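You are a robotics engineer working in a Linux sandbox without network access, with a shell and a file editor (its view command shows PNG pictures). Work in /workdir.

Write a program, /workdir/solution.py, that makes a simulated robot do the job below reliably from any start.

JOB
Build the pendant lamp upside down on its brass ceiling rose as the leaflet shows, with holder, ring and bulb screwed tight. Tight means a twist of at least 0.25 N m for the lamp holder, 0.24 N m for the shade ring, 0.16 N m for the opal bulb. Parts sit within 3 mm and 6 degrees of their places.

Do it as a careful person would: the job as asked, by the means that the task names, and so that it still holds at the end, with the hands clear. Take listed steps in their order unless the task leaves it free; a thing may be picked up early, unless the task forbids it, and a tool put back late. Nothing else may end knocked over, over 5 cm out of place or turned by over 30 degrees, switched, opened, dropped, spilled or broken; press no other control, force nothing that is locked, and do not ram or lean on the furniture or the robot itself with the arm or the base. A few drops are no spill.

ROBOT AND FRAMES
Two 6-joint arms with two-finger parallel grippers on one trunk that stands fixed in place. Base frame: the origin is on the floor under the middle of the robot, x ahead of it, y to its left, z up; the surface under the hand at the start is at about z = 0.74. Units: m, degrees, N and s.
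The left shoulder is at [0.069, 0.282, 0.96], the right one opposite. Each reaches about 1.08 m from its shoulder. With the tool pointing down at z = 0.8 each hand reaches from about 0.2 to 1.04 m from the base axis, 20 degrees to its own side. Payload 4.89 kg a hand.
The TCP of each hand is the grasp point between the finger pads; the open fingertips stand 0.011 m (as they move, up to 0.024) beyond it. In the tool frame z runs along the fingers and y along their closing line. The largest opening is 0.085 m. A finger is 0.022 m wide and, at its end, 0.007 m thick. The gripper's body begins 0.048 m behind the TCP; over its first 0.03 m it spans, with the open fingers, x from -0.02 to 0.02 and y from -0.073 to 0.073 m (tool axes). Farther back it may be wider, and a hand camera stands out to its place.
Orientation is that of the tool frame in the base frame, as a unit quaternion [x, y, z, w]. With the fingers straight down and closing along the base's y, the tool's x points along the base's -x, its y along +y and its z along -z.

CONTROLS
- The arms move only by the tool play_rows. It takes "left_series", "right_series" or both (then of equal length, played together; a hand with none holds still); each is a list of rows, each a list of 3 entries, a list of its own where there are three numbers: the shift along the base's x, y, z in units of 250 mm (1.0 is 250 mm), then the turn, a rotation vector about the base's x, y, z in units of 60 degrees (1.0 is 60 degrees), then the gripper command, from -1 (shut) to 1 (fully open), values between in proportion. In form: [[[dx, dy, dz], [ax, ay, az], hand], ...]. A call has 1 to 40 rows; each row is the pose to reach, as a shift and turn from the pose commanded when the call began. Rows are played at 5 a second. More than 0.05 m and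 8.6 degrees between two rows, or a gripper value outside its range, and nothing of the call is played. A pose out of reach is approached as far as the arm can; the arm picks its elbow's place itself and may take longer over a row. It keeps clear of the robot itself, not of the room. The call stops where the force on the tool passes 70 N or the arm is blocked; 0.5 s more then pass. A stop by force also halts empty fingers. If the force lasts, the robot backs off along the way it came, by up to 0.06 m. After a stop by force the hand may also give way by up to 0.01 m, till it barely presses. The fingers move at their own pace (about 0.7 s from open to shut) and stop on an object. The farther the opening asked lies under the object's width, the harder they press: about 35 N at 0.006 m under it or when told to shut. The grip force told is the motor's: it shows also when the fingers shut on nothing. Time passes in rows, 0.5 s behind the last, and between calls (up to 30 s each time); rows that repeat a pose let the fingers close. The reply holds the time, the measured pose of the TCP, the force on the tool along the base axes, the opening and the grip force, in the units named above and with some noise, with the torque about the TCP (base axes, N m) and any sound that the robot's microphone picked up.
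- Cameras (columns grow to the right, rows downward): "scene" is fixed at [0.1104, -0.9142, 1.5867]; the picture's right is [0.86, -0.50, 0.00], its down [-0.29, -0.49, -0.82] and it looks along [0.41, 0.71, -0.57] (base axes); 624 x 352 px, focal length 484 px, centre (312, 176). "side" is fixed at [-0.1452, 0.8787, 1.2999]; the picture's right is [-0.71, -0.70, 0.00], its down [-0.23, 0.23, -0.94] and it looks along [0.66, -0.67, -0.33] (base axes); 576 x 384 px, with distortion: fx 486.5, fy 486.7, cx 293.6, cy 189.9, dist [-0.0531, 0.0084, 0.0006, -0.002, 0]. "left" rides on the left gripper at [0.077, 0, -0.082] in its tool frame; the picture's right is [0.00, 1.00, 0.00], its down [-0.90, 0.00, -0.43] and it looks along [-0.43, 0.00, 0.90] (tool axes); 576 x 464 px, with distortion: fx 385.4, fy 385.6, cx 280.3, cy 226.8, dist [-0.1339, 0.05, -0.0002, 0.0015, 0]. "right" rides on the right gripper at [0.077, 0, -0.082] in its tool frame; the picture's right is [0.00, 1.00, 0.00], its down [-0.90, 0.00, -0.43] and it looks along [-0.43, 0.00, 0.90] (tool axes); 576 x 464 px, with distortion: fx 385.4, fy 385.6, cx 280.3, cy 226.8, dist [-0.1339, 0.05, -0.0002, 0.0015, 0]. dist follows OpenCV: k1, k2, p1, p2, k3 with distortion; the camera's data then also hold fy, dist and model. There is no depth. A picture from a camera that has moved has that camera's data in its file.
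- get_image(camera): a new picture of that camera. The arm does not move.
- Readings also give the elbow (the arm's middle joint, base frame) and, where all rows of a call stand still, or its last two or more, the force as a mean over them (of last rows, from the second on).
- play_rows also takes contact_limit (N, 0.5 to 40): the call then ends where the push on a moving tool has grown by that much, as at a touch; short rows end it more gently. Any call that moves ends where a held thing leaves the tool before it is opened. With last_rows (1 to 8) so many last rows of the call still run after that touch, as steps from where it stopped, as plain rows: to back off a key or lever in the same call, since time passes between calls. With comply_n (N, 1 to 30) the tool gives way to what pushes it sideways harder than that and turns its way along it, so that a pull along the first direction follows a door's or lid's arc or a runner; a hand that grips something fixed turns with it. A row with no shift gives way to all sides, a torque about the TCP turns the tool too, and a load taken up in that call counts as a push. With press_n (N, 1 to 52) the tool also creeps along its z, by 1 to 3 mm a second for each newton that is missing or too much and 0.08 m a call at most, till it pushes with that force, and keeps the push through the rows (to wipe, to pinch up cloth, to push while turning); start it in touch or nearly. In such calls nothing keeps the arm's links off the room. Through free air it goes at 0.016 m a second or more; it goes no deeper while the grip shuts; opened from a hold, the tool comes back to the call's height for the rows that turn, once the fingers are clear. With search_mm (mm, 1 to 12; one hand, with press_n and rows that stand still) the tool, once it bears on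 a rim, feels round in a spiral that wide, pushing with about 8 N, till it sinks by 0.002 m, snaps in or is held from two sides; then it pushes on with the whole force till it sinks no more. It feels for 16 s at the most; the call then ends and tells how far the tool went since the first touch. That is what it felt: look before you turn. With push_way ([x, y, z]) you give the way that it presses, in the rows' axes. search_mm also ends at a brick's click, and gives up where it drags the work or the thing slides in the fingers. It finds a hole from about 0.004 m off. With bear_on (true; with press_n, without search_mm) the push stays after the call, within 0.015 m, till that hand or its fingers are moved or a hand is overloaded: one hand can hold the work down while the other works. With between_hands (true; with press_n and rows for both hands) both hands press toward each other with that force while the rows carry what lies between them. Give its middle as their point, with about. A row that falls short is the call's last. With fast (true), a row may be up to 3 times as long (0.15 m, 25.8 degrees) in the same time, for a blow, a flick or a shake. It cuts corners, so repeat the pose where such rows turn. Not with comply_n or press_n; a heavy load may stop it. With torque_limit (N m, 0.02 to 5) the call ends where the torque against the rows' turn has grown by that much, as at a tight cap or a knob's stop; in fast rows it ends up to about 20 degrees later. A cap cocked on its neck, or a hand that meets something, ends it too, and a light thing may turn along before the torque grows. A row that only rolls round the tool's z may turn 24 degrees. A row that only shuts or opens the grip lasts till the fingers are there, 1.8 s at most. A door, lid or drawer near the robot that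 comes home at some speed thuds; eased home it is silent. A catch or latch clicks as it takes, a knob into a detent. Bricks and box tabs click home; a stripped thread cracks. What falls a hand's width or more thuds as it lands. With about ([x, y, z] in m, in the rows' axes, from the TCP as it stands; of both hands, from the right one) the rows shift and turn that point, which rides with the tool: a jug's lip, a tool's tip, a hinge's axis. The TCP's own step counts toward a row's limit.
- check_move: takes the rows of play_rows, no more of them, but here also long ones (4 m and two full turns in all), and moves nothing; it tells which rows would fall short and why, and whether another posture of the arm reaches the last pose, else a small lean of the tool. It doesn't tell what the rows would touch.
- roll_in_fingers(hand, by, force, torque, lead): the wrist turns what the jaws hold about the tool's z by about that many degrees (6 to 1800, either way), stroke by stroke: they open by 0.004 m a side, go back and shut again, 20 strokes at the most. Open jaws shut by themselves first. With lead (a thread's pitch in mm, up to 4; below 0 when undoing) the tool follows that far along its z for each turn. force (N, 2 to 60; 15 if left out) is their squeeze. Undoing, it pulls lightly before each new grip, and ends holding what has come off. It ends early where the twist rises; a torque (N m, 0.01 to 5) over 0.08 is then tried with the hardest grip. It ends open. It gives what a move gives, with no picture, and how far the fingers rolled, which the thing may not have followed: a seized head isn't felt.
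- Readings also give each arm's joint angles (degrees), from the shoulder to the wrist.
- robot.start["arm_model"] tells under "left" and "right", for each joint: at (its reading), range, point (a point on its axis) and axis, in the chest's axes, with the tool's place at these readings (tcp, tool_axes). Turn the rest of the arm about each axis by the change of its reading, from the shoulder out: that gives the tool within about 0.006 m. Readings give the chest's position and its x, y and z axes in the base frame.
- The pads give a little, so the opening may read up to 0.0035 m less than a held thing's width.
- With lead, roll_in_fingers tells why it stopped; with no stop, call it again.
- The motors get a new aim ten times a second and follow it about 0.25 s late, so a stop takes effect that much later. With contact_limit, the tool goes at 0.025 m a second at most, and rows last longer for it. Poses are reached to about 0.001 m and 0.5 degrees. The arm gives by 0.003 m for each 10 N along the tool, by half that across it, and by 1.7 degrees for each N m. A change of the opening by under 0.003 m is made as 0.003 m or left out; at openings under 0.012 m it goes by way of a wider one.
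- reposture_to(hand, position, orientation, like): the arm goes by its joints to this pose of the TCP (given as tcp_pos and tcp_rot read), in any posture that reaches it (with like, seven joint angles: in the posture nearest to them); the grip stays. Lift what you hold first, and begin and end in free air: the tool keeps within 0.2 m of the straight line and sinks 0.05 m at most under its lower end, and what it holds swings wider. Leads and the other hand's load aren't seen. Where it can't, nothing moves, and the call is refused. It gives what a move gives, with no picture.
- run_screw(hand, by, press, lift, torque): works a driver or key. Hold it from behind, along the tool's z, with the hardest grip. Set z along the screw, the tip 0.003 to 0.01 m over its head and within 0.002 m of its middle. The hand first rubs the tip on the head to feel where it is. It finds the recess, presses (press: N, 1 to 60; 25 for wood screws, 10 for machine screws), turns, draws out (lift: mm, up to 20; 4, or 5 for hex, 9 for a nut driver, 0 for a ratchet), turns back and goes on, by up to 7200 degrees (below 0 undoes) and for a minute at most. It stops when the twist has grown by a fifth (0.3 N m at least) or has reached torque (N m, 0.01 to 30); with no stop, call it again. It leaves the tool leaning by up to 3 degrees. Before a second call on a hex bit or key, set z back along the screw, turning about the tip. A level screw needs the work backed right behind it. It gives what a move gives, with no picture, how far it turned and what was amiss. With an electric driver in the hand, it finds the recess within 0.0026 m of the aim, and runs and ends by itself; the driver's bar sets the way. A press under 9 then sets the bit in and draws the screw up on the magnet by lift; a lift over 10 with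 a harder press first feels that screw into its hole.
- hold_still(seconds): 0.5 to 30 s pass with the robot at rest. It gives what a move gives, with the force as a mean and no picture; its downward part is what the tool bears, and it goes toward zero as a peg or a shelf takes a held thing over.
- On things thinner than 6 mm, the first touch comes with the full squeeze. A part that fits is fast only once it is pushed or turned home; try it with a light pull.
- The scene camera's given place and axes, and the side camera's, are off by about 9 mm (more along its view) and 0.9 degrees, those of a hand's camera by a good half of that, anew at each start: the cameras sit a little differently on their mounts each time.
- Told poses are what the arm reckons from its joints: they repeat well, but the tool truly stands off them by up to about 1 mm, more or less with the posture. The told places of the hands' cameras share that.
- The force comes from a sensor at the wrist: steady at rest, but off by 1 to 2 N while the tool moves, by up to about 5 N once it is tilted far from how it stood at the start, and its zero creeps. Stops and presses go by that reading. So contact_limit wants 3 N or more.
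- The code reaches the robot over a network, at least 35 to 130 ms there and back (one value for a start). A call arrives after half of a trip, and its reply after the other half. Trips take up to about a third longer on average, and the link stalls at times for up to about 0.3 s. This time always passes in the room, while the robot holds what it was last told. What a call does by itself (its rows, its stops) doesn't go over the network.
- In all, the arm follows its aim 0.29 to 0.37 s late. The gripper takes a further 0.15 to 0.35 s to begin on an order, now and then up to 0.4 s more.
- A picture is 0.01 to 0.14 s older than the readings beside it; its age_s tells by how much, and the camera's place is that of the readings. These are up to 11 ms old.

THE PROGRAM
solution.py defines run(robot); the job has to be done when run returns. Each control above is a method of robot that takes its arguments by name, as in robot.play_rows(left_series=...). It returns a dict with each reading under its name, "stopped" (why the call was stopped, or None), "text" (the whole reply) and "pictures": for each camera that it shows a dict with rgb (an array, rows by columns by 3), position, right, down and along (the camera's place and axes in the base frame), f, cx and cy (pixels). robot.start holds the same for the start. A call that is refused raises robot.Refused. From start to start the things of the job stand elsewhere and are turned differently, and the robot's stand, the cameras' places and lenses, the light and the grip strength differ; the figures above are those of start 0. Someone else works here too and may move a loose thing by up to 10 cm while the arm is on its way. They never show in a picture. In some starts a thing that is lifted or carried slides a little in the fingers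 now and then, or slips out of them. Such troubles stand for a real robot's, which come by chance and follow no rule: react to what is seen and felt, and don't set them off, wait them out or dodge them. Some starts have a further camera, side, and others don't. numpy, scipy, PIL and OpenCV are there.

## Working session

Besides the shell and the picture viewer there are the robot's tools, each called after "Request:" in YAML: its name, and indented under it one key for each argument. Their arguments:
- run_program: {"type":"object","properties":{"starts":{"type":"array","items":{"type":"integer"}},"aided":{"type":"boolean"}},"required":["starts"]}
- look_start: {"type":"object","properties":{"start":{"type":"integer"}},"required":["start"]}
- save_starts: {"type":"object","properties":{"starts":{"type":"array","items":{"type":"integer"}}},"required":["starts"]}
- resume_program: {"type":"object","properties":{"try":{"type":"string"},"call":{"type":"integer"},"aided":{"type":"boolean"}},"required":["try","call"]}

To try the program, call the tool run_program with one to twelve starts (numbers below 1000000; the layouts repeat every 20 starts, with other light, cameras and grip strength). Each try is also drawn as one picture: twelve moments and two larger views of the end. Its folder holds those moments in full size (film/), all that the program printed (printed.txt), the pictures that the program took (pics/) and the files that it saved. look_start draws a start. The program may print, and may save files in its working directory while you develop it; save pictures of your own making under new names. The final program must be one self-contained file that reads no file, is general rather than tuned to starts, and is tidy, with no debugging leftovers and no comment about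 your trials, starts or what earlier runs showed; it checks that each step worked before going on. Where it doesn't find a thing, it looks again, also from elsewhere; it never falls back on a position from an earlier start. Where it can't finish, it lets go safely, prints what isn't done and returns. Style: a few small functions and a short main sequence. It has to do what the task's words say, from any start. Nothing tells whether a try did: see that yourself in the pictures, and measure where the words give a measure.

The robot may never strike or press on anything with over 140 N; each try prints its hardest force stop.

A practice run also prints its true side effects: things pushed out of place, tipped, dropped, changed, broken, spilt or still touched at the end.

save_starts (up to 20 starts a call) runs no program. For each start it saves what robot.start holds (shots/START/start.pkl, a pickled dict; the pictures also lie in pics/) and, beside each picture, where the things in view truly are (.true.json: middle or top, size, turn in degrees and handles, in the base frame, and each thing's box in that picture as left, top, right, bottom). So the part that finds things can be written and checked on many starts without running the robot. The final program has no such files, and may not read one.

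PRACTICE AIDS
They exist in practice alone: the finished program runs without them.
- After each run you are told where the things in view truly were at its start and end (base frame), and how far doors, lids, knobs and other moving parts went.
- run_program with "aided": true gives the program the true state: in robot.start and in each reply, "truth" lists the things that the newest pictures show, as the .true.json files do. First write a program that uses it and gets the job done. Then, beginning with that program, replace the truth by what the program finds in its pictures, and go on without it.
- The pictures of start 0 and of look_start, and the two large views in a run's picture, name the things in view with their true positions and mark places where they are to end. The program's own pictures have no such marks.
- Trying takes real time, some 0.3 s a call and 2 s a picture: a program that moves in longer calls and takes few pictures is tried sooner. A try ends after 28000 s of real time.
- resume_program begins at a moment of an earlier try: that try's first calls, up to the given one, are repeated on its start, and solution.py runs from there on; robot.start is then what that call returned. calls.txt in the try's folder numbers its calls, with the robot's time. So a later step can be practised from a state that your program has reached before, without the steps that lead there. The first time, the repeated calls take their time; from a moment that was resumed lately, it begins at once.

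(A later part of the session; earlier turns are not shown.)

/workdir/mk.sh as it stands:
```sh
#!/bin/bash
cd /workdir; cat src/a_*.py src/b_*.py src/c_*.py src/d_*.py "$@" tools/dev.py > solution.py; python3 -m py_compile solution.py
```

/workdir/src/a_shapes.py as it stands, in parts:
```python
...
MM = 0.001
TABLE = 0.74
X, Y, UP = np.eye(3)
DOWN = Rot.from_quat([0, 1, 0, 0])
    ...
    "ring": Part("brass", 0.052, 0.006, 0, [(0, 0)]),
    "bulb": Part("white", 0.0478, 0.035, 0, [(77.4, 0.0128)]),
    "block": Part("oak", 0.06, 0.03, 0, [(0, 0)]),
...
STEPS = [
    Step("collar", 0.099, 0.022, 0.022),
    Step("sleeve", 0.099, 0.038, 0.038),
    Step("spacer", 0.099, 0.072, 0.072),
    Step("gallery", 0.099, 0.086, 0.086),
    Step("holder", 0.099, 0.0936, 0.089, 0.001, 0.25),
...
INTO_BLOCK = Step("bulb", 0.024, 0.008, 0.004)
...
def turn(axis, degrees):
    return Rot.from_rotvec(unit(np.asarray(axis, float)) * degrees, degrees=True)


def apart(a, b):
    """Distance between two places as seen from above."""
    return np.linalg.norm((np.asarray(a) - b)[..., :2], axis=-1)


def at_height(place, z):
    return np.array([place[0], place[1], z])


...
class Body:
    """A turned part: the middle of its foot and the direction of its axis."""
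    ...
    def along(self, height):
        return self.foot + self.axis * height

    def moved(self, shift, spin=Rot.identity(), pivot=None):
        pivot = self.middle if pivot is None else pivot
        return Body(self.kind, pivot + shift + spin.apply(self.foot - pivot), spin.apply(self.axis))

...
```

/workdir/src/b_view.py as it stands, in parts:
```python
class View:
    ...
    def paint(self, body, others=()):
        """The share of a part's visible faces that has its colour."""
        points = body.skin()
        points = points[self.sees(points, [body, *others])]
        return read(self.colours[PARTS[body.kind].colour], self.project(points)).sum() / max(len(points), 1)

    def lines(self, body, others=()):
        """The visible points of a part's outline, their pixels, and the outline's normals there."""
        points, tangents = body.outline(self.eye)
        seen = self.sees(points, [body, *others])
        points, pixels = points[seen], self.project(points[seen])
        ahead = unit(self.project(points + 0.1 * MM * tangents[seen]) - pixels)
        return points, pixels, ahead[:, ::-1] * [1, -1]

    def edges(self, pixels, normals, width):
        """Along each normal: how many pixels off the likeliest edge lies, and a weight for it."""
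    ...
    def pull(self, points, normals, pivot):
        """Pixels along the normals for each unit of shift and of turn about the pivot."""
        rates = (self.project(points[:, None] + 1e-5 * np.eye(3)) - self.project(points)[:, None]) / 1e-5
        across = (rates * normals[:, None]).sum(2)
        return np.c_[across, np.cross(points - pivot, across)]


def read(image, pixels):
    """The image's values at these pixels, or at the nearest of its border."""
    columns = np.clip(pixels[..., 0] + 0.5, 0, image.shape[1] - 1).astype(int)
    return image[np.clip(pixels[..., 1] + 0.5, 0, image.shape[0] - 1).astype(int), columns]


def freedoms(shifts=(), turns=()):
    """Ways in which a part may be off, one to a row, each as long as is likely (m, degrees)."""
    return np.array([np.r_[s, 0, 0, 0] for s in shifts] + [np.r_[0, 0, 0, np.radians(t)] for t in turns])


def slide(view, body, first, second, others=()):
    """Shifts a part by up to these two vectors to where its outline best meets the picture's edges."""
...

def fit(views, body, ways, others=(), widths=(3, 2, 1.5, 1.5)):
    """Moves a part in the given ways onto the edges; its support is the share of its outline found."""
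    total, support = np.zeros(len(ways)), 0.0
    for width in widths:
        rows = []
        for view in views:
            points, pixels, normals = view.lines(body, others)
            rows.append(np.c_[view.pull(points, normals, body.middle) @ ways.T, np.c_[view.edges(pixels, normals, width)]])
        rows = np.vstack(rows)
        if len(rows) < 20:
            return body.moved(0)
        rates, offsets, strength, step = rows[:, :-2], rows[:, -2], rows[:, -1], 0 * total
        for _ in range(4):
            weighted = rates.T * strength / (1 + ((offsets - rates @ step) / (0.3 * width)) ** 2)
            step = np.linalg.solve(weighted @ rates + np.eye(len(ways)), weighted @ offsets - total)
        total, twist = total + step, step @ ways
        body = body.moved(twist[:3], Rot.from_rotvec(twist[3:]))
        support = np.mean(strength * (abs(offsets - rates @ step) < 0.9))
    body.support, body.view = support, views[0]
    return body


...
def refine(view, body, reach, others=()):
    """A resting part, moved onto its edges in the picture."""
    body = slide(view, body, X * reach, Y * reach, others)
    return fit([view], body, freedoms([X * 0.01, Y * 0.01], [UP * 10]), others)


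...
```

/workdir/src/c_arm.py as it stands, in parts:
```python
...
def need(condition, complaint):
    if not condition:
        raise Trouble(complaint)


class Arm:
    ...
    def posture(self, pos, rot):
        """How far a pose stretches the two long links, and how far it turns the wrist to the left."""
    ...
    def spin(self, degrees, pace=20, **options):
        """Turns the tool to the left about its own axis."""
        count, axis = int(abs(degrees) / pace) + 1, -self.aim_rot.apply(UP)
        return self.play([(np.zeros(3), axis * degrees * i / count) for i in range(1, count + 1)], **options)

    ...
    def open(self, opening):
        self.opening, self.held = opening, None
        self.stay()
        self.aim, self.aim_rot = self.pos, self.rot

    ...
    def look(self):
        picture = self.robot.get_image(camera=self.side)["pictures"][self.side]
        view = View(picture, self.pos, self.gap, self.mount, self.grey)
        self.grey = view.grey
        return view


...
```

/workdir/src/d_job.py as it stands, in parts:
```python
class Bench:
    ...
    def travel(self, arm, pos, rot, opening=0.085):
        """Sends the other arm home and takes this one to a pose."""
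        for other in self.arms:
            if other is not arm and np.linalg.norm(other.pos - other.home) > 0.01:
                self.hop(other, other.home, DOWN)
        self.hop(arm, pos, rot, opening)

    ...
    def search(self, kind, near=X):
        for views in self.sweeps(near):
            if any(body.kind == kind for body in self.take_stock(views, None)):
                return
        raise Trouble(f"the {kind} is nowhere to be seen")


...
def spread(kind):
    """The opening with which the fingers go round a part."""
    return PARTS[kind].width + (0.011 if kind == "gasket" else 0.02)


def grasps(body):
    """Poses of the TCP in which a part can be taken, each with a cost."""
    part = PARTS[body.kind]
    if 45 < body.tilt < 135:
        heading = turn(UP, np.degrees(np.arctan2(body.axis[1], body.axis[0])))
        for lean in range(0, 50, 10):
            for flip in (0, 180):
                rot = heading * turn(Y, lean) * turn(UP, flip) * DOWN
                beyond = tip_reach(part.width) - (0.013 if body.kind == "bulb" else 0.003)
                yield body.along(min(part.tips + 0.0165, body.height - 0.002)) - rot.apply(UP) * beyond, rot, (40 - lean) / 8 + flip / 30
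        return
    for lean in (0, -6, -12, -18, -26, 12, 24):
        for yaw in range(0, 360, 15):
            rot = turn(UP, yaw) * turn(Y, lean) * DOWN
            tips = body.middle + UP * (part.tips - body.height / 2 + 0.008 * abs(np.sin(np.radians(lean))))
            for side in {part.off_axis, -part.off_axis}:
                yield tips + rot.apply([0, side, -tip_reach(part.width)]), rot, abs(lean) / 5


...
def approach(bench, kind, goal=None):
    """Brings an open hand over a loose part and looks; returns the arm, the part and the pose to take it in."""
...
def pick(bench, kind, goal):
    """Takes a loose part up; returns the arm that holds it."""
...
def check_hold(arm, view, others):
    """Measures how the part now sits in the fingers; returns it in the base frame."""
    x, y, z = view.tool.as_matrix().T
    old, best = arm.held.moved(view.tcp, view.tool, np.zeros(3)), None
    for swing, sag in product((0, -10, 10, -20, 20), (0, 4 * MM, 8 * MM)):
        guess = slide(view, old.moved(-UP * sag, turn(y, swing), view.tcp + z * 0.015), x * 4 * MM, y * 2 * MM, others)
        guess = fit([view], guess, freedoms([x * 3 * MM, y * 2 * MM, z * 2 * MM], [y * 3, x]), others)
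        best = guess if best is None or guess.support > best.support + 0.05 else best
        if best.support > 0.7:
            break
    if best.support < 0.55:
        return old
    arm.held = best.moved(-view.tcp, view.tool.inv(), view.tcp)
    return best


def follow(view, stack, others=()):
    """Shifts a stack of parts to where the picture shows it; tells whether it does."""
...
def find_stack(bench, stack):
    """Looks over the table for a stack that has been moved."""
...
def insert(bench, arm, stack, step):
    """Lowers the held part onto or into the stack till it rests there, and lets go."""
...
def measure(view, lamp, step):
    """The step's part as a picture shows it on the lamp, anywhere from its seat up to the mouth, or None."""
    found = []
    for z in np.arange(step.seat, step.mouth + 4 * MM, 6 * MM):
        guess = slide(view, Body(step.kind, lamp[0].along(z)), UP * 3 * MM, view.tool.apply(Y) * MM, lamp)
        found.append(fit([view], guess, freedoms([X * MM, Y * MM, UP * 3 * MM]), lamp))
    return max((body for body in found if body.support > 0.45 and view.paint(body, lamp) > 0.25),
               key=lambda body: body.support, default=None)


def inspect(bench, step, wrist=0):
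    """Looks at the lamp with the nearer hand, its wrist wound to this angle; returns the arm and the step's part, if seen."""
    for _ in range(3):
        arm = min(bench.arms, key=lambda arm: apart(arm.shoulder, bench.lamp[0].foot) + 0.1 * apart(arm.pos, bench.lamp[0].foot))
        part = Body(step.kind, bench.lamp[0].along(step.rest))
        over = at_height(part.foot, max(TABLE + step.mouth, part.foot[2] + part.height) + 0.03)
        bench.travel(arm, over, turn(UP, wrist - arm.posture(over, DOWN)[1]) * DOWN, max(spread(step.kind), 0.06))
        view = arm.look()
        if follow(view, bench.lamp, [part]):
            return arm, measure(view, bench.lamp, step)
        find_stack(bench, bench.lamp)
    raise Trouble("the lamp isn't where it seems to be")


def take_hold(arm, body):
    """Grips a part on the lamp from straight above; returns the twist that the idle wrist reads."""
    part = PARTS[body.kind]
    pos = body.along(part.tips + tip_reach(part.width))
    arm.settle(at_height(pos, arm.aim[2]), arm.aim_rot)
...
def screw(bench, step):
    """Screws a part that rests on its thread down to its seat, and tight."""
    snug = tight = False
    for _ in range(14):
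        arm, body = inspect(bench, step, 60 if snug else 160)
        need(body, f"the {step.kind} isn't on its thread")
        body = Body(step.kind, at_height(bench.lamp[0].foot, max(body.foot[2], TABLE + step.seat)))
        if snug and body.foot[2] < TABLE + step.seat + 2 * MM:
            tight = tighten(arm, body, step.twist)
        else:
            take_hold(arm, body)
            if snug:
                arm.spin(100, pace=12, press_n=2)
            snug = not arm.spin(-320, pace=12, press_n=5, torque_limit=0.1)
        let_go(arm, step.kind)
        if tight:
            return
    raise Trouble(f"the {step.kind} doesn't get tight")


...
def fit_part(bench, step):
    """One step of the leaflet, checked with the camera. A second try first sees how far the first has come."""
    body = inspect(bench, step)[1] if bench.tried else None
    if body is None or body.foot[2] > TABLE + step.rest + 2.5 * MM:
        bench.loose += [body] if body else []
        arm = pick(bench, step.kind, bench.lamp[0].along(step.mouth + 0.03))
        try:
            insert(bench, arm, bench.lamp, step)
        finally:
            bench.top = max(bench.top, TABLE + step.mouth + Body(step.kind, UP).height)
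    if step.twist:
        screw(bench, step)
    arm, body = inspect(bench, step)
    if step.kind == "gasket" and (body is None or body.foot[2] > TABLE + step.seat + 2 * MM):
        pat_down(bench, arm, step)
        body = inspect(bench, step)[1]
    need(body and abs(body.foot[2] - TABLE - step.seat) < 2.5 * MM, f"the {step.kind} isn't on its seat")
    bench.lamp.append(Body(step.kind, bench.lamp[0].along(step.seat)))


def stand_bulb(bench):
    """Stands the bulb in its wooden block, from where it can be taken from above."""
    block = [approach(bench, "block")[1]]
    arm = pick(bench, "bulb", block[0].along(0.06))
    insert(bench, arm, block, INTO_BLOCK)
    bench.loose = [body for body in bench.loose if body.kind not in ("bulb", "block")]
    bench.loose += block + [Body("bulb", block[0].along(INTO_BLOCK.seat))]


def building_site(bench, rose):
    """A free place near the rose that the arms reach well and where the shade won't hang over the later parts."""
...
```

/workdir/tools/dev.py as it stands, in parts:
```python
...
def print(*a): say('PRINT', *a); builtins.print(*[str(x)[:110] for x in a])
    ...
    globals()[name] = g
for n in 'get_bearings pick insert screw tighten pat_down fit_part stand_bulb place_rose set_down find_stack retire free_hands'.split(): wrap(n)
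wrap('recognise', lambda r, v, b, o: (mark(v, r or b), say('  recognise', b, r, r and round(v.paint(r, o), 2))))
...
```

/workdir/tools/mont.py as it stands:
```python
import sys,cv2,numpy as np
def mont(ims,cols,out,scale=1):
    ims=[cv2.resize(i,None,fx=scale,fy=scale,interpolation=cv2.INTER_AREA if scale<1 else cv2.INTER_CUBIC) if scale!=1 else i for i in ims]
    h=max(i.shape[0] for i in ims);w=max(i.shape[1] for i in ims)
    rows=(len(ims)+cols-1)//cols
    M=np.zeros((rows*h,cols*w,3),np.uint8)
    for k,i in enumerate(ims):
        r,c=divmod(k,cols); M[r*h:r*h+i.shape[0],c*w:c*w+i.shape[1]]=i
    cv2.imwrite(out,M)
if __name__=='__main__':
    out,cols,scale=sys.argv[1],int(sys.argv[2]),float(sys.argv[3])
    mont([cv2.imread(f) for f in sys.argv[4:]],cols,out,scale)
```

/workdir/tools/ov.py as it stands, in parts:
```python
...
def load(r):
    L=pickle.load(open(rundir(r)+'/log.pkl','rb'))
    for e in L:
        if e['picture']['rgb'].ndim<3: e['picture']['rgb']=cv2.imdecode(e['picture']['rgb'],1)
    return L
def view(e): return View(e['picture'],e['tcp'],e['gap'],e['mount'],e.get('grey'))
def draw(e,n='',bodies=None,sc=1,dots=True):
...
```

```bash
cd /workdir && cat > tools/tt.py <<'EOF'
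from ov import *
NAMES={'brass ceiling rose':'rose','brass collar':'collar','walnut sleeve':'sleeve','knurled spacer':'spacer','brass gallery':'gallery','shade gasket':'gasket','green glass shade':'shade','lamp holder':'holder','shade ring':'ring','opal bulb':'bulb','bulb holder':'block'}
def true_lamp(e):
    """the lamp by truth (parts on their seats), and anything else over the rose"""
    T=[t for t in e['truth'] or [] if t['name'] in NAMES]
    r=[t for t in T if NAMES[t['name']]=='rose']
    if not r: return [],None
    c=np.array(r[0]['centre']); on=[t for t in T if apart(t['centre'],c)<.006 and t is not r[0]]
    seated=[]
    for st in STEPS:
        m=[t for t in on if NAMES[t['name']]==st.kind and abs(t['foot_top_z'][0]-TABLE-st.seat)<.0021]
        if not m: break
        on.remove(m[0]); seated.append(m[0])
    c=np.mean([t['centre'] for t in r+seated if NAMES[t['name']] in('rose','holder','ring')],0)
    lamp=[Body('rose',at_height(c,TABLE))]+[Body(st.kind,at_height(c,TABLE+st.seat)) for st in STEPS[:len(seated)]]
    ex=[Body(NAMES[t['name']],at_height(t['centre'],t['foot_top_z'][0])) for t in on]
    return lamp,(ex[0] if ex else None)
EOF
cat > tools/t2.py <<'EOF'
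from tt import *
import time
np.set_printoptions(suppress=True,precision=1)
for r in (20,21,22,23):
    for i,e in enumerate(load(r)):
        lamp,ex=true_lamp(e)
        if len(lamp)<8 or apart(e['tcp'],lamp[0].foot)>.04 or e['tcp'][2]>1.02 or (i>75): continue
        v=view(e); sh=lamp[7]; rest=lamp[:7]+lamp[8:]+([ex] if ex else [])
        t=time.time(); a=refine(v,sh,8*MM,rest); t1=time.time()-t
        g=slide(v,sh,X*8*MM,Y*8*MM,rest); W=freedoms([X*.01,Y*.01,UP*MM],[X,Y])
        b=fit([v],g,W,rest); c=fit([v],g,W,rest,(8,5,3,2,1.5))
        print(r,i,len(lamp),ex and ex.kind,f'{a.support:.2f} {b.support:.2f} {c.support:.2f}',(c.foot-sh.foot)*1000,round(c.tilt,1),round(t1,2))
EOF
cd tools && python3 t2.py
```

```text
20 46 8 None 0.52 0.97 0.97 [-1.8  0.7 -0.7] 0.2 0.1
20 48 8 gasket 0.77 0.98 0.98 [-1.3  0.1 -0.6] 0.1 0.1
20 49 8 gasket 0.96 0.98 0.98 [-1.5  0.2 -0.2] 0.1 0.09
20 50 9 None 0.92 0.99 0.98 [-1.8  0.7 -0.3] 0.2 0.1
20 52 9 ring 0.82 0.97 0.97 [-1.1  0.1 -0.4] 0.1 0.11
20 53 9 ring 0.64 1.00 1.00 [-1.2  0.2 -0.5] 0.0 0.11
20 55 9 ring 0.68 0.98 0.99 [-2.1 -0.5 -0.6] 0.5 0.11
20 56 9 ring 0.73 0.96 0.97 [-1.5 -0.6 -0.5] 0.4 0.11
20 57 9 ring 0.80 0.97 0.97 [-2.2 -0.1 -0.4] 0.5 0.11
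20 58 9 ring 0.69 0.98 0.98 [-1.9  0.1 -0.5] 0.4 0.11
20 59 10 None 0.76 0.98 0.98 [-1.8  0.9 -0.4] 0.4 0.12
20 60 10 None 0.70 0.97 0.97 [-1.6  2.1 -0.5] 0.2 0.1
20 61 10 None 0.63 1.00 1.00 [-0.8  2.1 -0.6] 0.2 0.11
20 63 10 bulb 0.69 1.00 1.00 [-0.5  1.9 -1.1] 0.3 0.1
20 64 10 bulb 0.65 1.00 0.99 [-0.5  1.8 -1. ] 0.3 0.1
20 65 10 bulb 0.54 0.89 0.89 [-1.3  1.9 -1. ] 0.4 0.11
20 66 10 bulb 0.47 0.88 0.88 [-1.4  1.4 -1.2] 0.4 0.11
20 67 10 bulb 0.55 0.89 0.90 [-0.6  2.1 -1. ] 0.4 0.11
20 68 11 None 0.51 0.89 0.88 [-1.   1.7 -1.1] 0.4 0.11
20 72 11 None 0.48 0.87 0.87 [-1.   1.5 -1.2] 0.5 0.11
21 44 8 None 0.45 0.97 0.98 [ 0.2  1.3 -1.1] 0.1 0.1
21 46 8 gasket 0.58 0.98 0.98 [ 0.5  1.4 -1. ] 0.1 0.1
21 47 8 gasket 0.75 1.00 0.99 [ 0.4  1.4 -0.9] 0.1 0.08
21 48 9 None 0.45 0.99 0.99 [ 0.2  1.4 -0.9] 0.1 0.1
21 50 9 ring 0.65 0.99 0.99 [-0.3 -0.1 -0.5] 0.0 0.11
21 51 9 ring 0.69 0.98 0.98 [-0.3  0.2 -0.5] 0.1 0.11
21 52 9 ring 0.47 0.73 0.94 [ 0.5  3.  -1.1] 0.7 0.11
21 53 9 ring 0.48 0.94 0.94 [-0.2  2.5 -0.7] 0.7 0.11
21 54 9 ring 0.47 0.94 0.95 [ 0.4  2.6 -1. ] 0.7 0.11
21 55 9 ring 0.47 0.92 0.92 [ 0.2  2.  -0.9] 0.7 0.11
21 56 10 None 0.48 0.94 0.95 [ 0.1  2.9 -0.7] 0.7 0.12
21 57 10 None 0.52 1.00 1.00 [ 0.3  1.7 -0.7] 0.3 0.12
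21 58 10 None 0.44 1.00 1.00 [ 0.3  2.5 -1. ] 0.3 0.12
21 59 10 None 0.50 1.00 1.00 [ 0.8  2.4 -0.8] 0.3 0.12
21 60 10 None 0.46 0.99 0.99 [ 0.6  2.4 -0.8] 0.1 0.12
21 62 10 bulb 0.70 0.99 0.99 [ 0.2  0.7 -0.9] 0.1 0.11
21 63 10 bulb 0.90 1.00 1.00 [ 0.2  1.1 -0.5] 0.1 0.12
21 64 10 bulb 0.45 0.95 0.94 [ 0.2  2.9 -1.5] 0.6 0.11
21 65 10 bulb 0.47 0.94 0.94 [ 0.1  2.2 -1.4] 0.6 0.11
21 66 10 bulb 0.47 0.95 0.95 [ 0.4  2.2 -1.4] 0.7 0.11
21 70 10 bulb 0.45 0.95 0.95 [ 0.2  2.2 -1.4] 0.7 0.1
21 74 10 bulb 0.45 0.94 0.94 [ 0.1  2.5 -1.6] 0.6 0.11
22 57 8 None 0.65 0.98 0.98 [-0.3  1.2 -0.5] 0.1 0.1
22 60 8 gasket 0.76 0.95 0.95 [ 0.1  1.2 -0.6] 0.0 0.1
22 61 8 gasket 0.72 0.94 0.94 [-0.2  1.1 -0.8] 0.1 0.11
22 62 9 None 0.78 0.99 0.99 [-0.3  1.3 -0.4] 0.1 0.11
22 64 9 ring 0.61 0.97 0.97 [-0.1  1.3 -0.6] 0.1 0.12
22 65 9 ring 0.57 0.99 0.99 [-0.2  1.3 -0.5] 0.1 0.12
22 66 9 ring 0.51 0.96 0.96 [-1.6  0.9 -0.7] 0.2 0.11
22 70 9 ring 0.51 0.97 0.96 [-1.3  0.9 -0.6] 0.2 0.11
22 74 9 ring 0.58 0.96 0.96 [-1.3  1.1 -0.5] 0.2 0.12
22 75 9 ring 0.59 0.96 0.95 [-1.5  1.5 -0.6] 0.2 0.11
23 54 8 None 0.32 0.97 0.97 [-0.7 -2.1 -1.5] 0.1 0.09
23 55 8 None 0.31 0.71 0.97 [-0.7 -2.3 -1.5] 0.1 0.08
23 56 8 None 0.35 0.69 0.98 [-0.6 -2.3 -1.6] 0.1 0.09
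23 57 8 None 0.34 0.71 0.98 [-0.4 -2.2 -1.7] 0.1 0.09
23 58 8 None 0.35 0.70 0.98 [-0.4 -2.2 -1.7] 0.1 0.08
23 59 8 None 0.37 0.98 0.98 [-0.6 -2.2 -1.5] 0.1 0.09
```

```bash
cd /workdir && python3 - <<'EOF'
p='src/b_view.py'; s=open(p).read()
s=s.replace('''def fit(views, body, ways, others=(), widths=(3, 2, 1.5, 1.5)):
    """Moves a part in the given ways onto the edges; its support is the share of its outline found."""
    total, support = np.zeros(len(ways)), 0.0
    for width in widths:
        rows = []
        for view in views:
            points, pixels, normals = view.lines(body, others)
            rows.append(np.c_[view.pull(points, normals, body.middle) @ ways.T, np.c_[view.edges(pixels, normals, width)]])
        rows = np.vstack(rows)
        if len(rows) < 20:
            return body.moved(0)
        rates, offsets, strength, step = rows[:, :-2], rows[:, -2], rows[:, -1], 0 * total
''','''def fit(view, body, ways, others=()):
    """Moves a part in the given ways onto the edges; its support is the share of its outline found."""
    widths = (3, 2, 1.5, 1.5)
    if body.kind == "shade":  # so large that the least tilt shows
        ways, widths = np.r_[ways, freedoms([UP * MM], [X, Y])], (8, 5, 3, 2, 1.5)
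    total, support = np.zeros(len(ways)), 0.0
    for width in widths:
        points, pixels, normals = view.lines(body, others)
        if len(points) < 20:
            return body.moved(0)
        rates, step = view.pull(points, normals, body.middle) @ ways.T, 0 * total
        offsets, strength = view.edges(pixels, normals, width)
''').replace('support, views[0]','support, view').replace('fit([view], ','fit(view, ')
open(p,'w').write(s)
p='src/d_job.py'; s=open(p).read(); s=s.replace('fit([view], ','fit(view, '); open(p,'w').write(s)
EOF
cat > tools/t3.py <<'EOF'
from tt import *
import collections
np.set_printoptions(suppress=True,precision=1,linewidth=200)
S=collections.defaultdict(list)
for r in sys.argv[1:]:
    for i,e in enumerate(load(r)):
        lamp,ex=true_lamp(e)
        if not lamp or apart(e['tcp'],lamp[0].foot)>.09 or e['tcp'][2]>1.02 or not e['mount'].any(): continue
        v=view(e)
        for b in lamp:
            if b.kind in('rose','holder','shade') and not (b.kind=='rose' and len(lamp)>7):
                rest=[o for o in lamp if o is not b]+([ex] if ex else [])
                a=refine(v,b,8*MM if b.kind!='holder' else 2*MM,rest); S['follow',b.kind,len(lamp),ex and ex.kind].append((a.support,v.paint(a,rest),apart(a.foot,b.foot)*1000,f'{r}/{i}'))
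        if apart(e['tcp'],lamp[0].foot)<.01 and e['gap']>.0595 and len(lamp)>1:
            if ex is None:
                m=measure(v,lamp[:-1],STEPS[len(lamp)-2]); S['there',lamp[-1].kind,len(lamp)].append((m.support,v.paint(m,lamp[:-1]),(m.foot[2]-lamp[-1].foot[2])*1000,f'{r}/{i}') if m else (0,0,0,f'{r}/{i}'))
                if len(lamp)<11:
                    m=measure(v,lamp,STEPS[len(lamp)-1]); S['absent',STEPS[len(lamp)-1].kind,len(lamp)].append((m.support,v.paint(m,lamp),(m.foot[2]-TABLE)*1000,f'{r}/{i}') if m else (0,0,0,f'{r}/{i}'))
            else:
                m=measure(v,lamp,STEPS[len(lamp)-1]); S['onway',ex.kind,len(lamp)].append((m.support,v.paint(m,lamp),(m.foot[2]-ex.foot[2])*1000,f'{r}/{i}') if m else (0,0,0,f'{r}/{i}'))
for k in sorted(S,key=str):
    a=np.array([x[:3] for x in S[k]]); print(*k,len(a),'sup %.2f-%.2f paint %.2f-%.2f err %.1f..%.1f'%tuple(np.c_[a.min(0),a.max(0)].ravel()),'worst',S[k][a[:,0].argmin() if k[0]!='absent' else a[:,0].argmax()][3])
EOF
cd tools && time python3 t3.py 20 21 22 23
```

```text
absent bulb 10 12 sup 0.00-0.00 paint 0.00-0.00 err 0.0..0.0 worst 20/59
absent gallery 4 4 sup 0.00-0.00 paint 0.00-0.00 err 0.0..0.0 worst 20/24
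absent gasket 6 21 sup 0.00-0.00 paint 0.00-0.00 err 0.0..0.0 worst 20/36
absent gasket 8 9 sup 0.00-0.00 paint 0.00-0.00 err 0.0..0.0 worst 20/46
absent holder 5 4 sup 0.00-0.00 paint 0.00-0.00 err 0.0..0.0 worst 20/27
absent ring 9 3 sup 0.00-0.00 paint 0.00-0.00 err 0.0..0.0 worst 20/50
absent shade 7 6 sup 0.00-0.00 paint 0.00-0.00 err 0.0..0.0 worst 20/43
absent sleeve 2 4 sup 0.00-0.00 paint 0.00-0.00 err 0.0..0.0 worst 20/18
absent spacer 3 6 sup 0.00-0.00 paint 0.00-0.00 err 0.0..0.0 worst 20/21
follow holder 10 bulb 23 sup 0.00-0.91 paint 0.46-0.88 err 0.4..2.9 worst 21/70
follow holder 10 None 12 sup 0.75-0.88 paint 0.14-0.61 err 0.3..3.1 worst 21/56
follow holder 11 None 45 sup 0.00-0.73 paint 0.24-0.89 err 0.4..3.3 worst 20/85
follow holder 6 gasket 5 sup 0.65-0.82 paint 0.53-0.69 err 0.4..1.8 worst 21/40
follow holder 6 None 21 sup 0.39-0.81 paint 0.34-0.70 err 0.2..3.4 worst 21/34
follow holder 7 shade 9 sup 0.68-0.84 paint 0.57-0.76 err 0.2..1.5 worst 20/45
follow holder 7 None 6 sup 0.64-0.80 paint 0.55-0.68 err 0.1..2.1 worst 23/46
follow holder 8 gasket 6 sup 0.62-0.91 paint 0.44-0.64 err 0.7..2.5 worst 21/47
follow holder 8 None 9 sup 0.64-0.85 paint 0.55-0.68 err 0.2..2.1 worst 23/57
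follow holder 9 ring 24 sup 0.56-0.85 paint 0.16-0.77 err 0.1..3.3 worst 20/57
follow holder 9 None 3 sup 0.68-0.72 paint 0.61-0.72 err 0.2..2.2 worst 21/48
follow rose 1 collar 4 sup 0.80-0.90 paint 0.99-1.00 err 0.5..1.9 worst 23/17
follow rose 1 None 4 sup 0.73-0.87 paint 0.94-0.98 err 0.7..1.8 worst 23/12
follow rose 2 sleeve 5 sup 0.76-0.95 paint 0.96-1.00 err 0.4..2.1 worst 23/21
follow rose 2 None 4 sup 0.78-0.89 paint 0.89-0.96 err 0.4..2.1 worst 23/18
follow rose 3 spacer 4 sup 0.81-0.93 paint 0.91-1.00 err 0.6..2.3 worst 23/29
follow rose 3 None 6 sup 0.82-0.89 paint 0.89-0.95 err 0.3..1.9 worst 23/22
follow rose 4 gallery 4 sup 0.83-0.94 paint 0.96-1.00 err 0.6..1.5 worst 23/32
follow rose 4 None 4 sup 0.79-0.89 paint 0.88-0.96 err 0.4..1.7 worst 23/30
follow rose 5 holder 19 sup 0.87-0.99 paint 0.95-1.00 err 0.2..2.2 worst 23/35
follow rose 5 None 4 sup 0.78-0.87 paint 0.97-1.00 err 0.4..1.8 worst 23/33
follow rose 6 gasket 5 sup 0.89-0.99 paint 0.95-1.00 err 0.5..2.1 worst 22/45
follow rose 6 None 21 sup 0.87-0.98 paint 0.87-1.00 err 0.2..2.4 worst 23/42
follow rose 7 shade 9 sup 0.43-0.60 paint 0.25-0.61 err 0.5..5.0 worst 23/53
follow rose 7 None 6 sup 0.89-0.95 paint 0.93-1.00 err 0.3..2.1 worst 23/46
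follow shade 10 bulb 23 sup 0.88-1.00 paint 0.91-1.00 err 0.8..2.9 worst 20/66
follow shade 10 None 12 sup 0.95-1.00 paint 0.88-1.00 err 1.5..2.9 worst 21/56
follow shade 11 None 45 sup 0.87-1.00 paint 0.87-0.99 err 0.9..3.1 worst 20/89
follow shade 8 gasket 6 sup 0.93-0.99 paint 0.95-1.00 err 1.1..1.5 worst 22/61
follow shade 8 None 9 sup 0.97-0.98 paint 0.98-0.99 err 1.2..2.4 worst 23/56
follow shade 9 ring 24 sup 0.90-1.00 paint 0.86-1.00 err 0.3..3.1 worst 20/54
follow shade 9 None 3 sup 0.98-0.99 paint 0.96-0.99 err 1.4..2.0 worst 20/50
onway bulb 10 17 sup 0.89-0.99 paint 0.63-0.94 err -0.6..0.9 worst 20/65
onway gasket 6 1 sup 0.50-0.50 paint 0.57-0.57 err 2.6..2.6 worst 22/46
onway holder 5 8 sup 0.00-0.80 paint 0.00-0.54 err -2.2..0.7 worst 21/32
onway ring 9 17 sup 0.00-0.71 paint 0.00-0.89 err -0.9..1.1 worst 21/52
there bulb 11 45 sup 0.81-1.00 paint 0.71-0.99 err 0.9..1.8 worst 22/139
there collar 2 4 sup 0.48-0.62 paint 1.00-1.00 err -0.7..1.1 worst 23/18
there gallery 5 4 sup 0.83-0.86 paint 0.93-0.96 err -1.7..-0.6 worst 23/33
there gasket 7 6 sup 0.77-0.88 paint 0.46-0.61 err -1.1..-0.0 worst 21/41
there gasket 9 3 sup 0.74-0.91 paint 0.41-0.48 err -1.8..0.0 worst 21/48
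there holder 6 21 sup 0.00-0.85 paint 0.00-0.74 err -2.2..1.3 worst 21/33
there ring 10 12 sup 0.00-0.81 paint 0.00-1.00 err -0.2..1.6 worst 21/56
there shade 8 9 sup 0.61-0.98 paint 0.94-0.99 err -1.7..-0.1 worst 23/55
there sleeve 3 6 sup 0.78-0.85 paint 0.51-0.57 err -1.4..-0.4 worst 23/24
there spacer 4 4 sup 0.81-0.86 paint 0.45-0.49 err -1.6..-0.8 worst 23/30
real	1m6.889s
user	1m6.592s
sys	0m0.392s
```

```bash
cd /workdir/tools && cat > t4.py <<'EOF'
from tt import *
np.set_printoptions(suppress=True,precision=1,linewidth=200)
ims=[]
for r in (20,21,22,23):
    L=load(r)
    for i,e in enumerate(L):
        lamp,ex=true_lamp(e)
        if not lamp or apart(e['tcp'],lamp[0].foot)>.01 or e['tcp'][2]>1.02 or not e['mount'].any() or ex or len(lamp)>2: continue
        v=view(e); out=[]
        for z in np.arange(.022,.103,.006):
            g=slide(v,Body('collar',lamp[0].along(z)),UP*3*MM,v.tool.apply(Y)*MM,lamp[:1]); b=fit(v,g,freedoms([X*MM,Y*MM,UP*3*MM]),lamp[:1]); out.append(b)
        print(r,i,len(lamp),' '.join(f'{b.support:.2f}' for b in out))
        if len(lamp)==2: ims.append(draw(e,i,[lamp[0],out[0]],sc=2)[350:800,330:830])
mont(ims,4,'../tmp/a.png')
e=load(22)[49]; v=view(e); lamp,ex=true_lamp(e)
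class A: pass
a=A(); b=Body(*e['bodies'][0][:3]); a.held=b.moved(-v.tcp,v.tool.inv(),v.tcp); n=check_hold(a,v,lamp); print(b.kind,n.support,(n.foot-b.foot)*1000,n.tilt)
EOF
python3 t4.py
```

```text
20 12 1 0.32 0.29 0.16 0.14 0.16 0.14 0.22 0.22 0.16 0.13 0.12 0.13 0.06 0.05
20 18 2 0.51 0.52 0.29 0.26 0.18 0.19 0.19 0.14 0.13 0.12 0.10 0.11 0.05 0.03
21 12 1 0.34 0.20 0.20 0.20 0.18 0.16 0.24 0.23 0.21 0.15 0.15 0.12 0.10 0.08
21 18 2 0.53 0.53 0.31 0.30 0.24 0.16 0.22 0.19 0.16 0.11 0.11 0.11 0.07 0.06
22 12 1 0.30 0.22 0.23 0.22 0.18 0.17 0.21 0.25 0.20 0.15 0.15 0.15 0.09 0.13
22 18 2 0.62 0.58 0.28 0.27 0.26 0.20 0.22 0.17 0.15 0.13 0.13 0.14 0.10 0.09
23 12 1 0.24 0.19 0.15 0.15 0.16 0.13 0.22 0.16 0.16 0.13 0.10 0.10 0.06 0.05
23 18 2 0.48 0.45 0.25 0.27 0.16 0.21 0.18 0.09 0.09 0.13 0.11 0.12 0.06 0.04
shade 0.8227455 [ 4.7 -0.2 -1. ] 0.735479912043168
```

View /workdir/tmp/a.png

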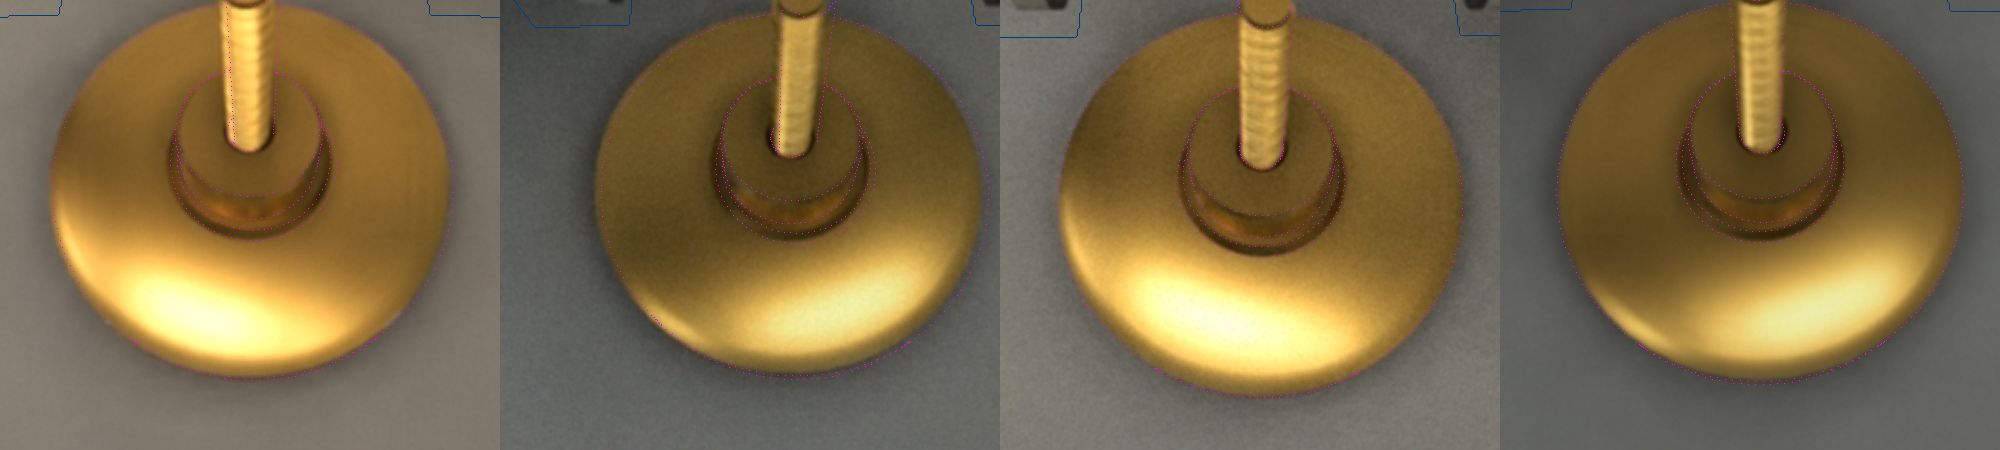

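```bash
cd /workdir && cat > tools/ed.py <<'EOF'
import re
class F:
    def __init__(s,k): import glob; s.p=glob.glob(f'/workdir/src/{k}_*.py')[0] if len(k)==1 else '/workdir/'+k; s.s=open(s.p).read()
    def swap(s,name,new):
        m=re.search(r'^def '+name+r'\(.*?(?=^def |^class |\Z)',s.s,re.S|re.M); assert m,name
        s.s=s.s[:m.start()]+(new.strip('\n')+'\n\n\n' if new else '')+s.s[m.end():]; return s.save()
    def method(s,name,new):
        m=re.search(r'^    def '+name+r'\(.*?(?=\n\n    def |\n\n\n)',s.s,re.S|re.M); assert m,name
        s.s=s.s[:m.start()]+new.strip('\n')+s.s[m.end():]; return s.save()
    def rep(s,a,b):
        assert a in s.s,a
        s.s=s.s.replace(a,b); return s.save()
    def save(s):
        open(s.p,'w').write(s.s.rstrip('\n')+('\n' if '/d_' in s.p or 'tools' in s.p else '\n\n\n')); return s
EOF
python3 - <<'EOF'
import sys; sys.path.insert(0,'tools')
from ed import F
d=F('d')
d.rep('body.support > 0.45 and view.paint(body, lamp)','body.support > 0.41 and view.paint(body, lamp)')
d.swap('inspect','''
def inspect(bench, step, wrist=0):
    """Looks at the lamp with the nearer hand, first with the wrist at this angle; returns the arm and the step's part, if seen."""
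    seen = False
    for angle in (wrist, wrist - 50, wrist - 100):
        arm = min(bench.arms, key=lambda arm: apart(arm.shoulder, bench.lamp[0].foot) + 0.1 * apart(arm.pos, bench.lamp[0].foot))
        part = Body(step.kind, bench.lamp[0].along(step.rest))
        over = at_height(part.foot, max(TABLE + step.mouth, part.foot[2] + part.height) + 0.03)
        bench.travel(arm, over, turn(UP, angle - arm.posture(over, DOWN)[1]) * DOWN, max(spread(step.kind), 0.06))
        view = arm.look()
        seen = follow(view, bench.lamp, [part])
        if not seen:
            find_stack(bench, bench.lamp)
        elif body := measure(view, bench.lamp, step):
            return arm, body
    need(seen, "the lamp isn't where it seems to be")
    return arm, None
''')
d.rep('snug = not arm.spin(-320, pace=12','snug = not arm.spin(-160 - arm.wrist, pace=12')
d.swap('stand_bulb','''
def stand_bulb(bench):
    """Stands the bulb, if it lies, in its wooden block, from where it can be taken from above."""
    if approach(bench, "bulb")[1].tilt > 45:
        block = [approach(bench, "block")[1]]
        insert(bench, pick(bench, "bulb", block[0].along(0.06)), block, INTO_BLOCK)
        bench.loose = [body for body in bench.loose if body.kind != "block"]
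        bench.loose += block + [Body("bulb", block[0].along(INTO_BLOCK.seat))]
        need(approach(bench, "bulb")[1].tilt < 45, "the bulb doesn't stand in its block")
''')
d.rep('''        bench.loose += [body] if body else []
''','''        if body:
            bench.loose.append(body)
        elif step.kind == "bulb" and bench.tried:
            stand_bulb(bench)
''')
d.rep('(40 - lean) / 8 + flip / 30','(40 - lean) / 8 + 6 * (bool(flip) == (body.kind == "bulb"))')
F('a').rep('[(77.4, 0.0128)]','[(77.4, 0.0128), (0, 0.004)]')
EOF
./mk.sh
```

```text
(no output)
```

Request:
run_program:
  starts: [24,25,26,27,28,29]
  aided: true

```text
start 24: the program ran to its end; ended at 1087 s after 660 calls; force stops 0; side effects: none; picture: runs/018_start24/film.png
truly, at the start (base frame, m): brass ceiling rose middle [0.8, 0.097, 0.789], turned 76.0 degrees; brass collar middle [0.916, -0.001, 0.748], turned -107.0 degrees; walnut sleeve middle [0.97, 0.313, 0.757], turned 48.0 degrees; knurled spacer middle [0.636, 0.323, 0.747], turned -32.0 degrees; brass gallery middle [0.683, 0.237, 0.75], turned 3.0 degrees; shade gasket middle [0.888, 0.347, 0.757], turned -96.0 degrees; shade gasket middle [0.879, 0.256, 0.757], turned -96.0 degrees; green glass shade middle [0.809, -0.168, 0.764], turned 87.0 degrees; lamp holder middle [0.59, 0.193, 0.768], turned -175.0 degrees; shade ring middle [0.923, 0.159, 0.747], turned 62.0 degrees; opal bulb middle [0.642, 0.026, 0.76], turned 68.0 degrees; bulb holder middle [0.665, -0.21, 0.752], turned -90.0 degrees
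truly, at the end (base frame, m): brass ceiling rose middle [0.769, 0.073, 0.789], turned 3.0 degrees; brass collar middle [0.769, 0.073, 0.77], turned -175.0 degrees; walnut sleeve middle [0.769, 0.073, 0.795], turned -20.0 degrees; knurled spacer middle [0.769, 0.073, 0.819], turned -112.0 degrees; brass gallery middle [0.769, 0.074, 0.836], turned -86.0 degrees; shade gasket middle [0.769, 0.074, 0.864], turned 166.0 degrees; shade gasket middle [0.77, 0.073, 0.856], turned 168.0 degrees; green glass shade middle [0.768, 0.073, 0.882], turned 50.0 degrees; lamp holder middle [0.769, 0.073, 0.857], turned 95.0 degrees; shade ring middle [0.769, 0.073, 0.873], turned -5.0 degrees; opal bulb middle [0.769, 0.073, 0.904], turned 145.0 degrees
Trouble: the shade can't be lined up.
The lamp is built.

start 25: the program ran to its end; ended at 288 s after 182 calls; force stops 0; side effects: none; picture: runs/018_start25/film.png
truly, at the start (base frame, m): brass ceiling rose middle [0.526, -0.074, 0.789], turned -25.0 degrees; brass collar middle [0.667, 0.034, 0.748], turned -116.0 degrees; walnut sleeve middle [0.532, 0.247, 0.757], turned -3.0 degrees; knurled spacer middle [0.558, 0.327, 0.747], turned 31.0 degrees; brass gallery middle [0.505, 0.395, 0.75], turned -168.0 degrees; shade gasket middle [0.795, 0.314, 0.757], turned -60.0 degrees; shade gasket middle [0.84, 0.235, 0.757], turned -60.0 degrees; green glass shade middle [0.794, -0.202, 0.764], turned -120.0 degrees; lamp holder middle [0.649, 0.461, 0.768], turned -136.0 degrees; shade ring middle [0.828, 0.055, 0.747], turned 45.0 degrees; opal bulb middle [0.616, -0.291, 0.761], turned 102.0 degrees; bulb holder middle [0.565, -0.21, 0.752], turned -90.0 degrees; gasket holder middle [0.817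, 0.275, 0.747], turned -60.0 degrees
truly, at the end (base frame, m): brass ceiling rose middle [0.535, -0.061, 0.789], turned -4.0 degrees; brass collar middle [0.667, 0.034, 0.748], turned -116.0 degrees; walnut sleeve middle [0.532, 0.247, 0.757], turned -3.0 degrees; knurled spacer middle [0.558, 0.327, 0.747], turned 31.0 degrees; brass gallery middle [0.505, 0.395, 0.75], turned -168.0 degrees; shade gasket middle [0.795, 0.314, 0.757], turned -60.0 degrees; shade gasket middle [0.84, 0.235, 0.757], turned -60.0 degrees; green glass shade middle [0.794, -0.202, 0.764], turned -120.0 degrees; lamp holder middle [0.649, 0.461, 0.768], turned -136.0 degrees; shade ring middle [0.828, 0.055, 0.747], turned 45.0 degrees; opal bulb middle [0.619, -0.287, 0.76], turned 69.0 degrees; bulb holder middle [0.565, -0.21, 0.752], turned -90.0 degrees
Trouble: the right arm stopped in row 6 (right hand): the held thing left the tool; the commanded pose is now 
Trouble: the fingers didn't get hold of the bulb.
Trouble: the fingers didn't get hold of the bulb.
Trouble: the fingers didn't get hold of the bulb.
Trouble: the fingers didn't get hold of the bulb.
Trouble: the fingers didn't get hold of the bulb.
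Not fitted: collar, sleeve, spacer, gallery, holder, gasket, shade, gasket, ring, bulb.

start 26: the program ran to its end; ended at 2752 s after 1918 calls; force stops 0; side effects: none; picture: runs/018_start26/film.png
truly, at the start (base frame, m): brass ceiling rose middle [0.629, 0.155, 0.789], turned 27.0 degrees; brass collar middle [0.748, 0.434, 0.748], turned -142.0 degrees; walnut sleeve middle [0.895, 0.422, 0.757], turned -107.0 degrees; knurled spacer middle [0.66, 0.324, 0.747], turned -87.0 degrees; brass gallery middle [0.771, 0.247, 0.75], turned 165.0 degrees; shade gasket middle [0.878, 0.282, 0.757], turned -89.0 degrees; shade gasket middle [0.88, 0.19, 0.757], turned -89.0 degrees; green glass shade middle [0.803, 0.033, 0.764], turned 93.0 degrees; lamp holder middle [0.783, 0.354, 0.768], turned -103.0 degrees; shade ring middle [0.904, -0.161, 0.747], turned 23.0 degrees; opal bulb middle [0.644, -0.048, 0.761], turned 174.0 degrees; bulb holder middle [0.665, -0.21, 0.752], turned -90.0 degrees
truly, at the end (base frame, m): brass ceiling rose middle [0.631, 0.154, 0.789], turned 92.0 degrees; brass collar middle [0.631, 0.154, 0.77], turned -70.0 degrees; walnut sleeve middle [0.631, 0.154, 0.795], turned -59.0 degrees; knurled spacer middle [0.631, 0.153, 0.819], turned -38.0 degrees; brass gallery middle [0.631, 0.154, 0.836], turned -163.0 degrees; shade gasket middle [0.632, 0.154, 0.864], turned 114.0 degrees; shade gasket middle [0.631, 0.154, 0.856], turned 126.0 degrees; green glass shade middle [0.632, 0.154, 0.882], turned -51.0 degrees; lamp holder middle [0.631, 0.154, 0.857], turned -75.0 degrees; shade ring middle [0.631, 0.154, 0.873], turned -103.0 degrees; opal bulb middle [0.665, -0.21, 0.781], turned -172.0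 degrees
Trouble: the holder doesn't get tight.
Trouble: the gasket isn't on its seat.
Trouble: the gasket isn't on its seat.
Trouble: the ring doesn't get tight.
Trouble: the ring doesn't get tight.
Trouble: the ring doesn't get tight.
Trouble: the ring doesn't get tight.
Trouble: the ring doesn't get tight.
Not fitted: ring, bulb.

start 27: the program ran to its end; ended at 1225 s after 773 calls; force stops 0; side effects: none; picture: runs/018_start27/film.png
truly, at the start (base frame, m): brass ceiling rose middle [0.783, -0.021, 0.789], turned 144.0 degrees; brass collar middle [0.75, 0.327, 0.748], turned 106.0 degrees; walnut sleeve middle [0.638, -0.133, 0.757], turned -72.0 degrees; knurled spacer middle [0.646, 0.223, 0.747], turned -91.0 degrees; brass gallery middle [0.594, 0.048, 0.75], turned -102.0 degrees; shade gasket middle [0.782, 0.216, 0.757], turned -76.0 degrees; shade gasket middle [0.804, 0.127, 0.757], turned -76.0 degrees; green glass shade middle [0.744, -0.286, 0.764], turned -72.0 degrees; lamp holder middle [0.536, 0.2, 0.768], turned 40.0 degrees; shade ring middle [0.577, -0.411, 0.747], turned 119.0 degrees; opal bulb middle [0.545, -0.121, 0.761], turned 155.0 degrees; bulb holder middle [0.565, -0.31, 0.752], turned -90.0 degrees
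truly, at the end (base frame, m): brass ceiling rose middle [0.767, 0.005, 0.789], turned -33.0 degrees; brass collar middle [0.767, 0.004, 0.77], turned -90.0 degrees; walnut sleeve middle [0.767, 0.005, 0.795], turned 116.0 degrees; knurled spacer middle [0.767, 0.005, 0.819], turned 70.0 degrees; brass gallery middle [0.767, 0.004, 0.836], turned 88.0 degrees; shade gasket middle [0.767, 0.005, 0.864], turned 127.0 degrees; shade gasket middle [0.766, 0.004, 0.856], turned 144.0 degrees; green glass shade middle [0.767, 0.006, 0.882], turned 177.0 degrees; lamp holder middle [0.767, 0.005, 0.857], turned -161.0 degrees; shade ring middle [0.767, 0.005, 0.873], turned 43.0 degrees; opal bulb middle [0.767, 0.005, 0.904], turned -162.0 degrees; bulb holder middle [0.565, -0.31, 0.752], turned -90.0 degrees
The lamp is built.

start 28: the program ran to its end; ended at 261 s after 145 calls; force stops 0; side effects: none; picture: runs/018_start28/film.png
truly, at the start (base frame, m): brass ceiling rose middle [0.798, -0.011, 0.789], turned 102.0 degrees; brass collar middle [0.523, 0.237, 0.748], turned 150.0 degrees; walnut sleeve middle [0.501, 0.135, 0.757], turned 43.0 degrees; knurled spacer middle [0.571, 0.419, 0.747], turned -37.0 degrees; brass gallery middle [0.556, 0.009, 0.75], turned 42.0 degrees; shade gasket middle [0.671, 0.257, 0.757], turned -124.0 degrees; shade gasket middle [0.62, 0.181, 0.757], turned -124.0 degrees; green glass shade middle [0.732, -0.197, 0.764], turned 69.0 degrees; lamp holder middle [0.656, -0.04, 0.768], turned 152.0 degrees; shade ring middle [0.532, -0.091, 0.747], turned -80.0 degrees; opal bulb middle [0.499, -0.172, 0.761], turned 34.0 degrees; bulb holder middle [0.565, -0.21, 0.752], turned -90.0 degrees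; gasket holder middle [0.646, 0.219, 0.747], turned -124.0 degrees
truly, at the end (base frame, m): brass ceiling rose middle [0.798, -0.011, 0.789], turned 102.0 degrees; brass collar middle [0.523, 0.237, 0.748], turned 150.0 degrees; walnut sleeve middle [0.501, 0.135, 0.757], turned 43.0 degrees; knurled spacer middle [0.571, 0.419, 0.747], turned -37.0 degrees; brass gallery middle [0.556, 0.009, 0.75], turned 42.0 degrees; shade gasket middle [0.671, 0.257, 0.757], turned -124.0 degrees; shade gasket middle [0.62, 0.181, 0.757], turned -124.0 degrees; green glass shade middle [0.732, -0.197, 0.764], turned 69.0 degrees; lamp holder middle [0.656, -0.04, 0.768], turned 152.0 degrees; shade ring middle [0.532, -0.091, 0.747], turned -80.0 degrees; opal bulb middle [0.499, -0.172, 0.761], turned 34.0 degrees; bulb holder middle [0.565, -0.21, 0.752], turned -90.0 degrees
Trouble: the fingers met something on their way to the bulb.
Trouble: the fingers met something on their way to the bulb.
Trouble: the fingers met something on their way to the bulb.
Trouble: the fingers met something on their way to the bulb.
Trouble: the fingers met something on their way to the bulb.
Not fitted: collar, sleeve, spacer, gallery, holder, gasket, shade, gasket, ring, bulb.

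start 29: the program ran to its end; ended at 988 s after 611 calls; force stops 0; side effects: none; picture: runs/018_start29/film.png
truly, at the start (base frame, m): brass ceiling rose middle [0.844, 0.04, 0.789], turned -80.0 degrees; brass collar middle [0.74, 0.065, 0.748], turned -88.0 degrees; walnut sleeve middle [0.907, 0.153, 0.757], turned 52.0 degrees; knurled spacer middle [0.894, 0.332, 0.747], turned 36.0 degrees; brass gallery middle [0.71, -0.01, 0.75], turned -29.0 degrees; shade gasket middle [0.714, 0.323, 0.757], turned -89.0 degrees; shade gasket middle [0.716, 0.231, 0.757], turned -89.0 degrees; green glass shade middle [0.831, -0.164, 0.764], turned -91.0 degrees; lamp holder middle [0.642, 0.419, 0.768], turned 179.0 degrees; shade ring middle [0.601, -0.003, 0.747], turned 83.0 degrees; opal bulb middle [0.702, -0.182, 0.76], turned 32.0 degrees; bulb holder middle [0.615, -0.21, 0.752], turned -90.0 degrees; gasket holder middle [0.715, 0.277, 0.747], turned -89.0 degrees
truly, at the end (base frame, m): brass ceiling rose middle [0.827, 0.071, 0.789], turned -138.0 degrees; brass collar middle [0.828, 0.071, 0.77], turned -177.0 degrees; walnut sleeve middle [0.828, 0.071, 0.795], turned -6.0 degrees; knurled spacer middle [0.827, 0.071, 0.819], turned -39.0 degrees; brass gallery middle [0.827, 0.071, 0.836], turned -73.0 degrees; shade gasket middle [0.828, 0.071, 0.864], turned -171.0 degrees; shade gasket middle [0.826, 0.071, 0.856], turned -150.0 degrees; green glass shade middle [0.826, 0.072, 0.882], turned -170.0 degrees; lamp holder middle [0.827, 0.071, 0.857], turned 74.0 degrees; shade ring middle [0.827, 0.071, 0.873], turned 29.0 degrees; opal bulb middle [0.827, 0.071, 0.904], turned 158.0 degrees; bulb holder middle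 [0.612, -0.211, 0.752], turned -89.0 degrees
Trouble: the fingers met something on their way to the bulb.
The lamp is built.
```

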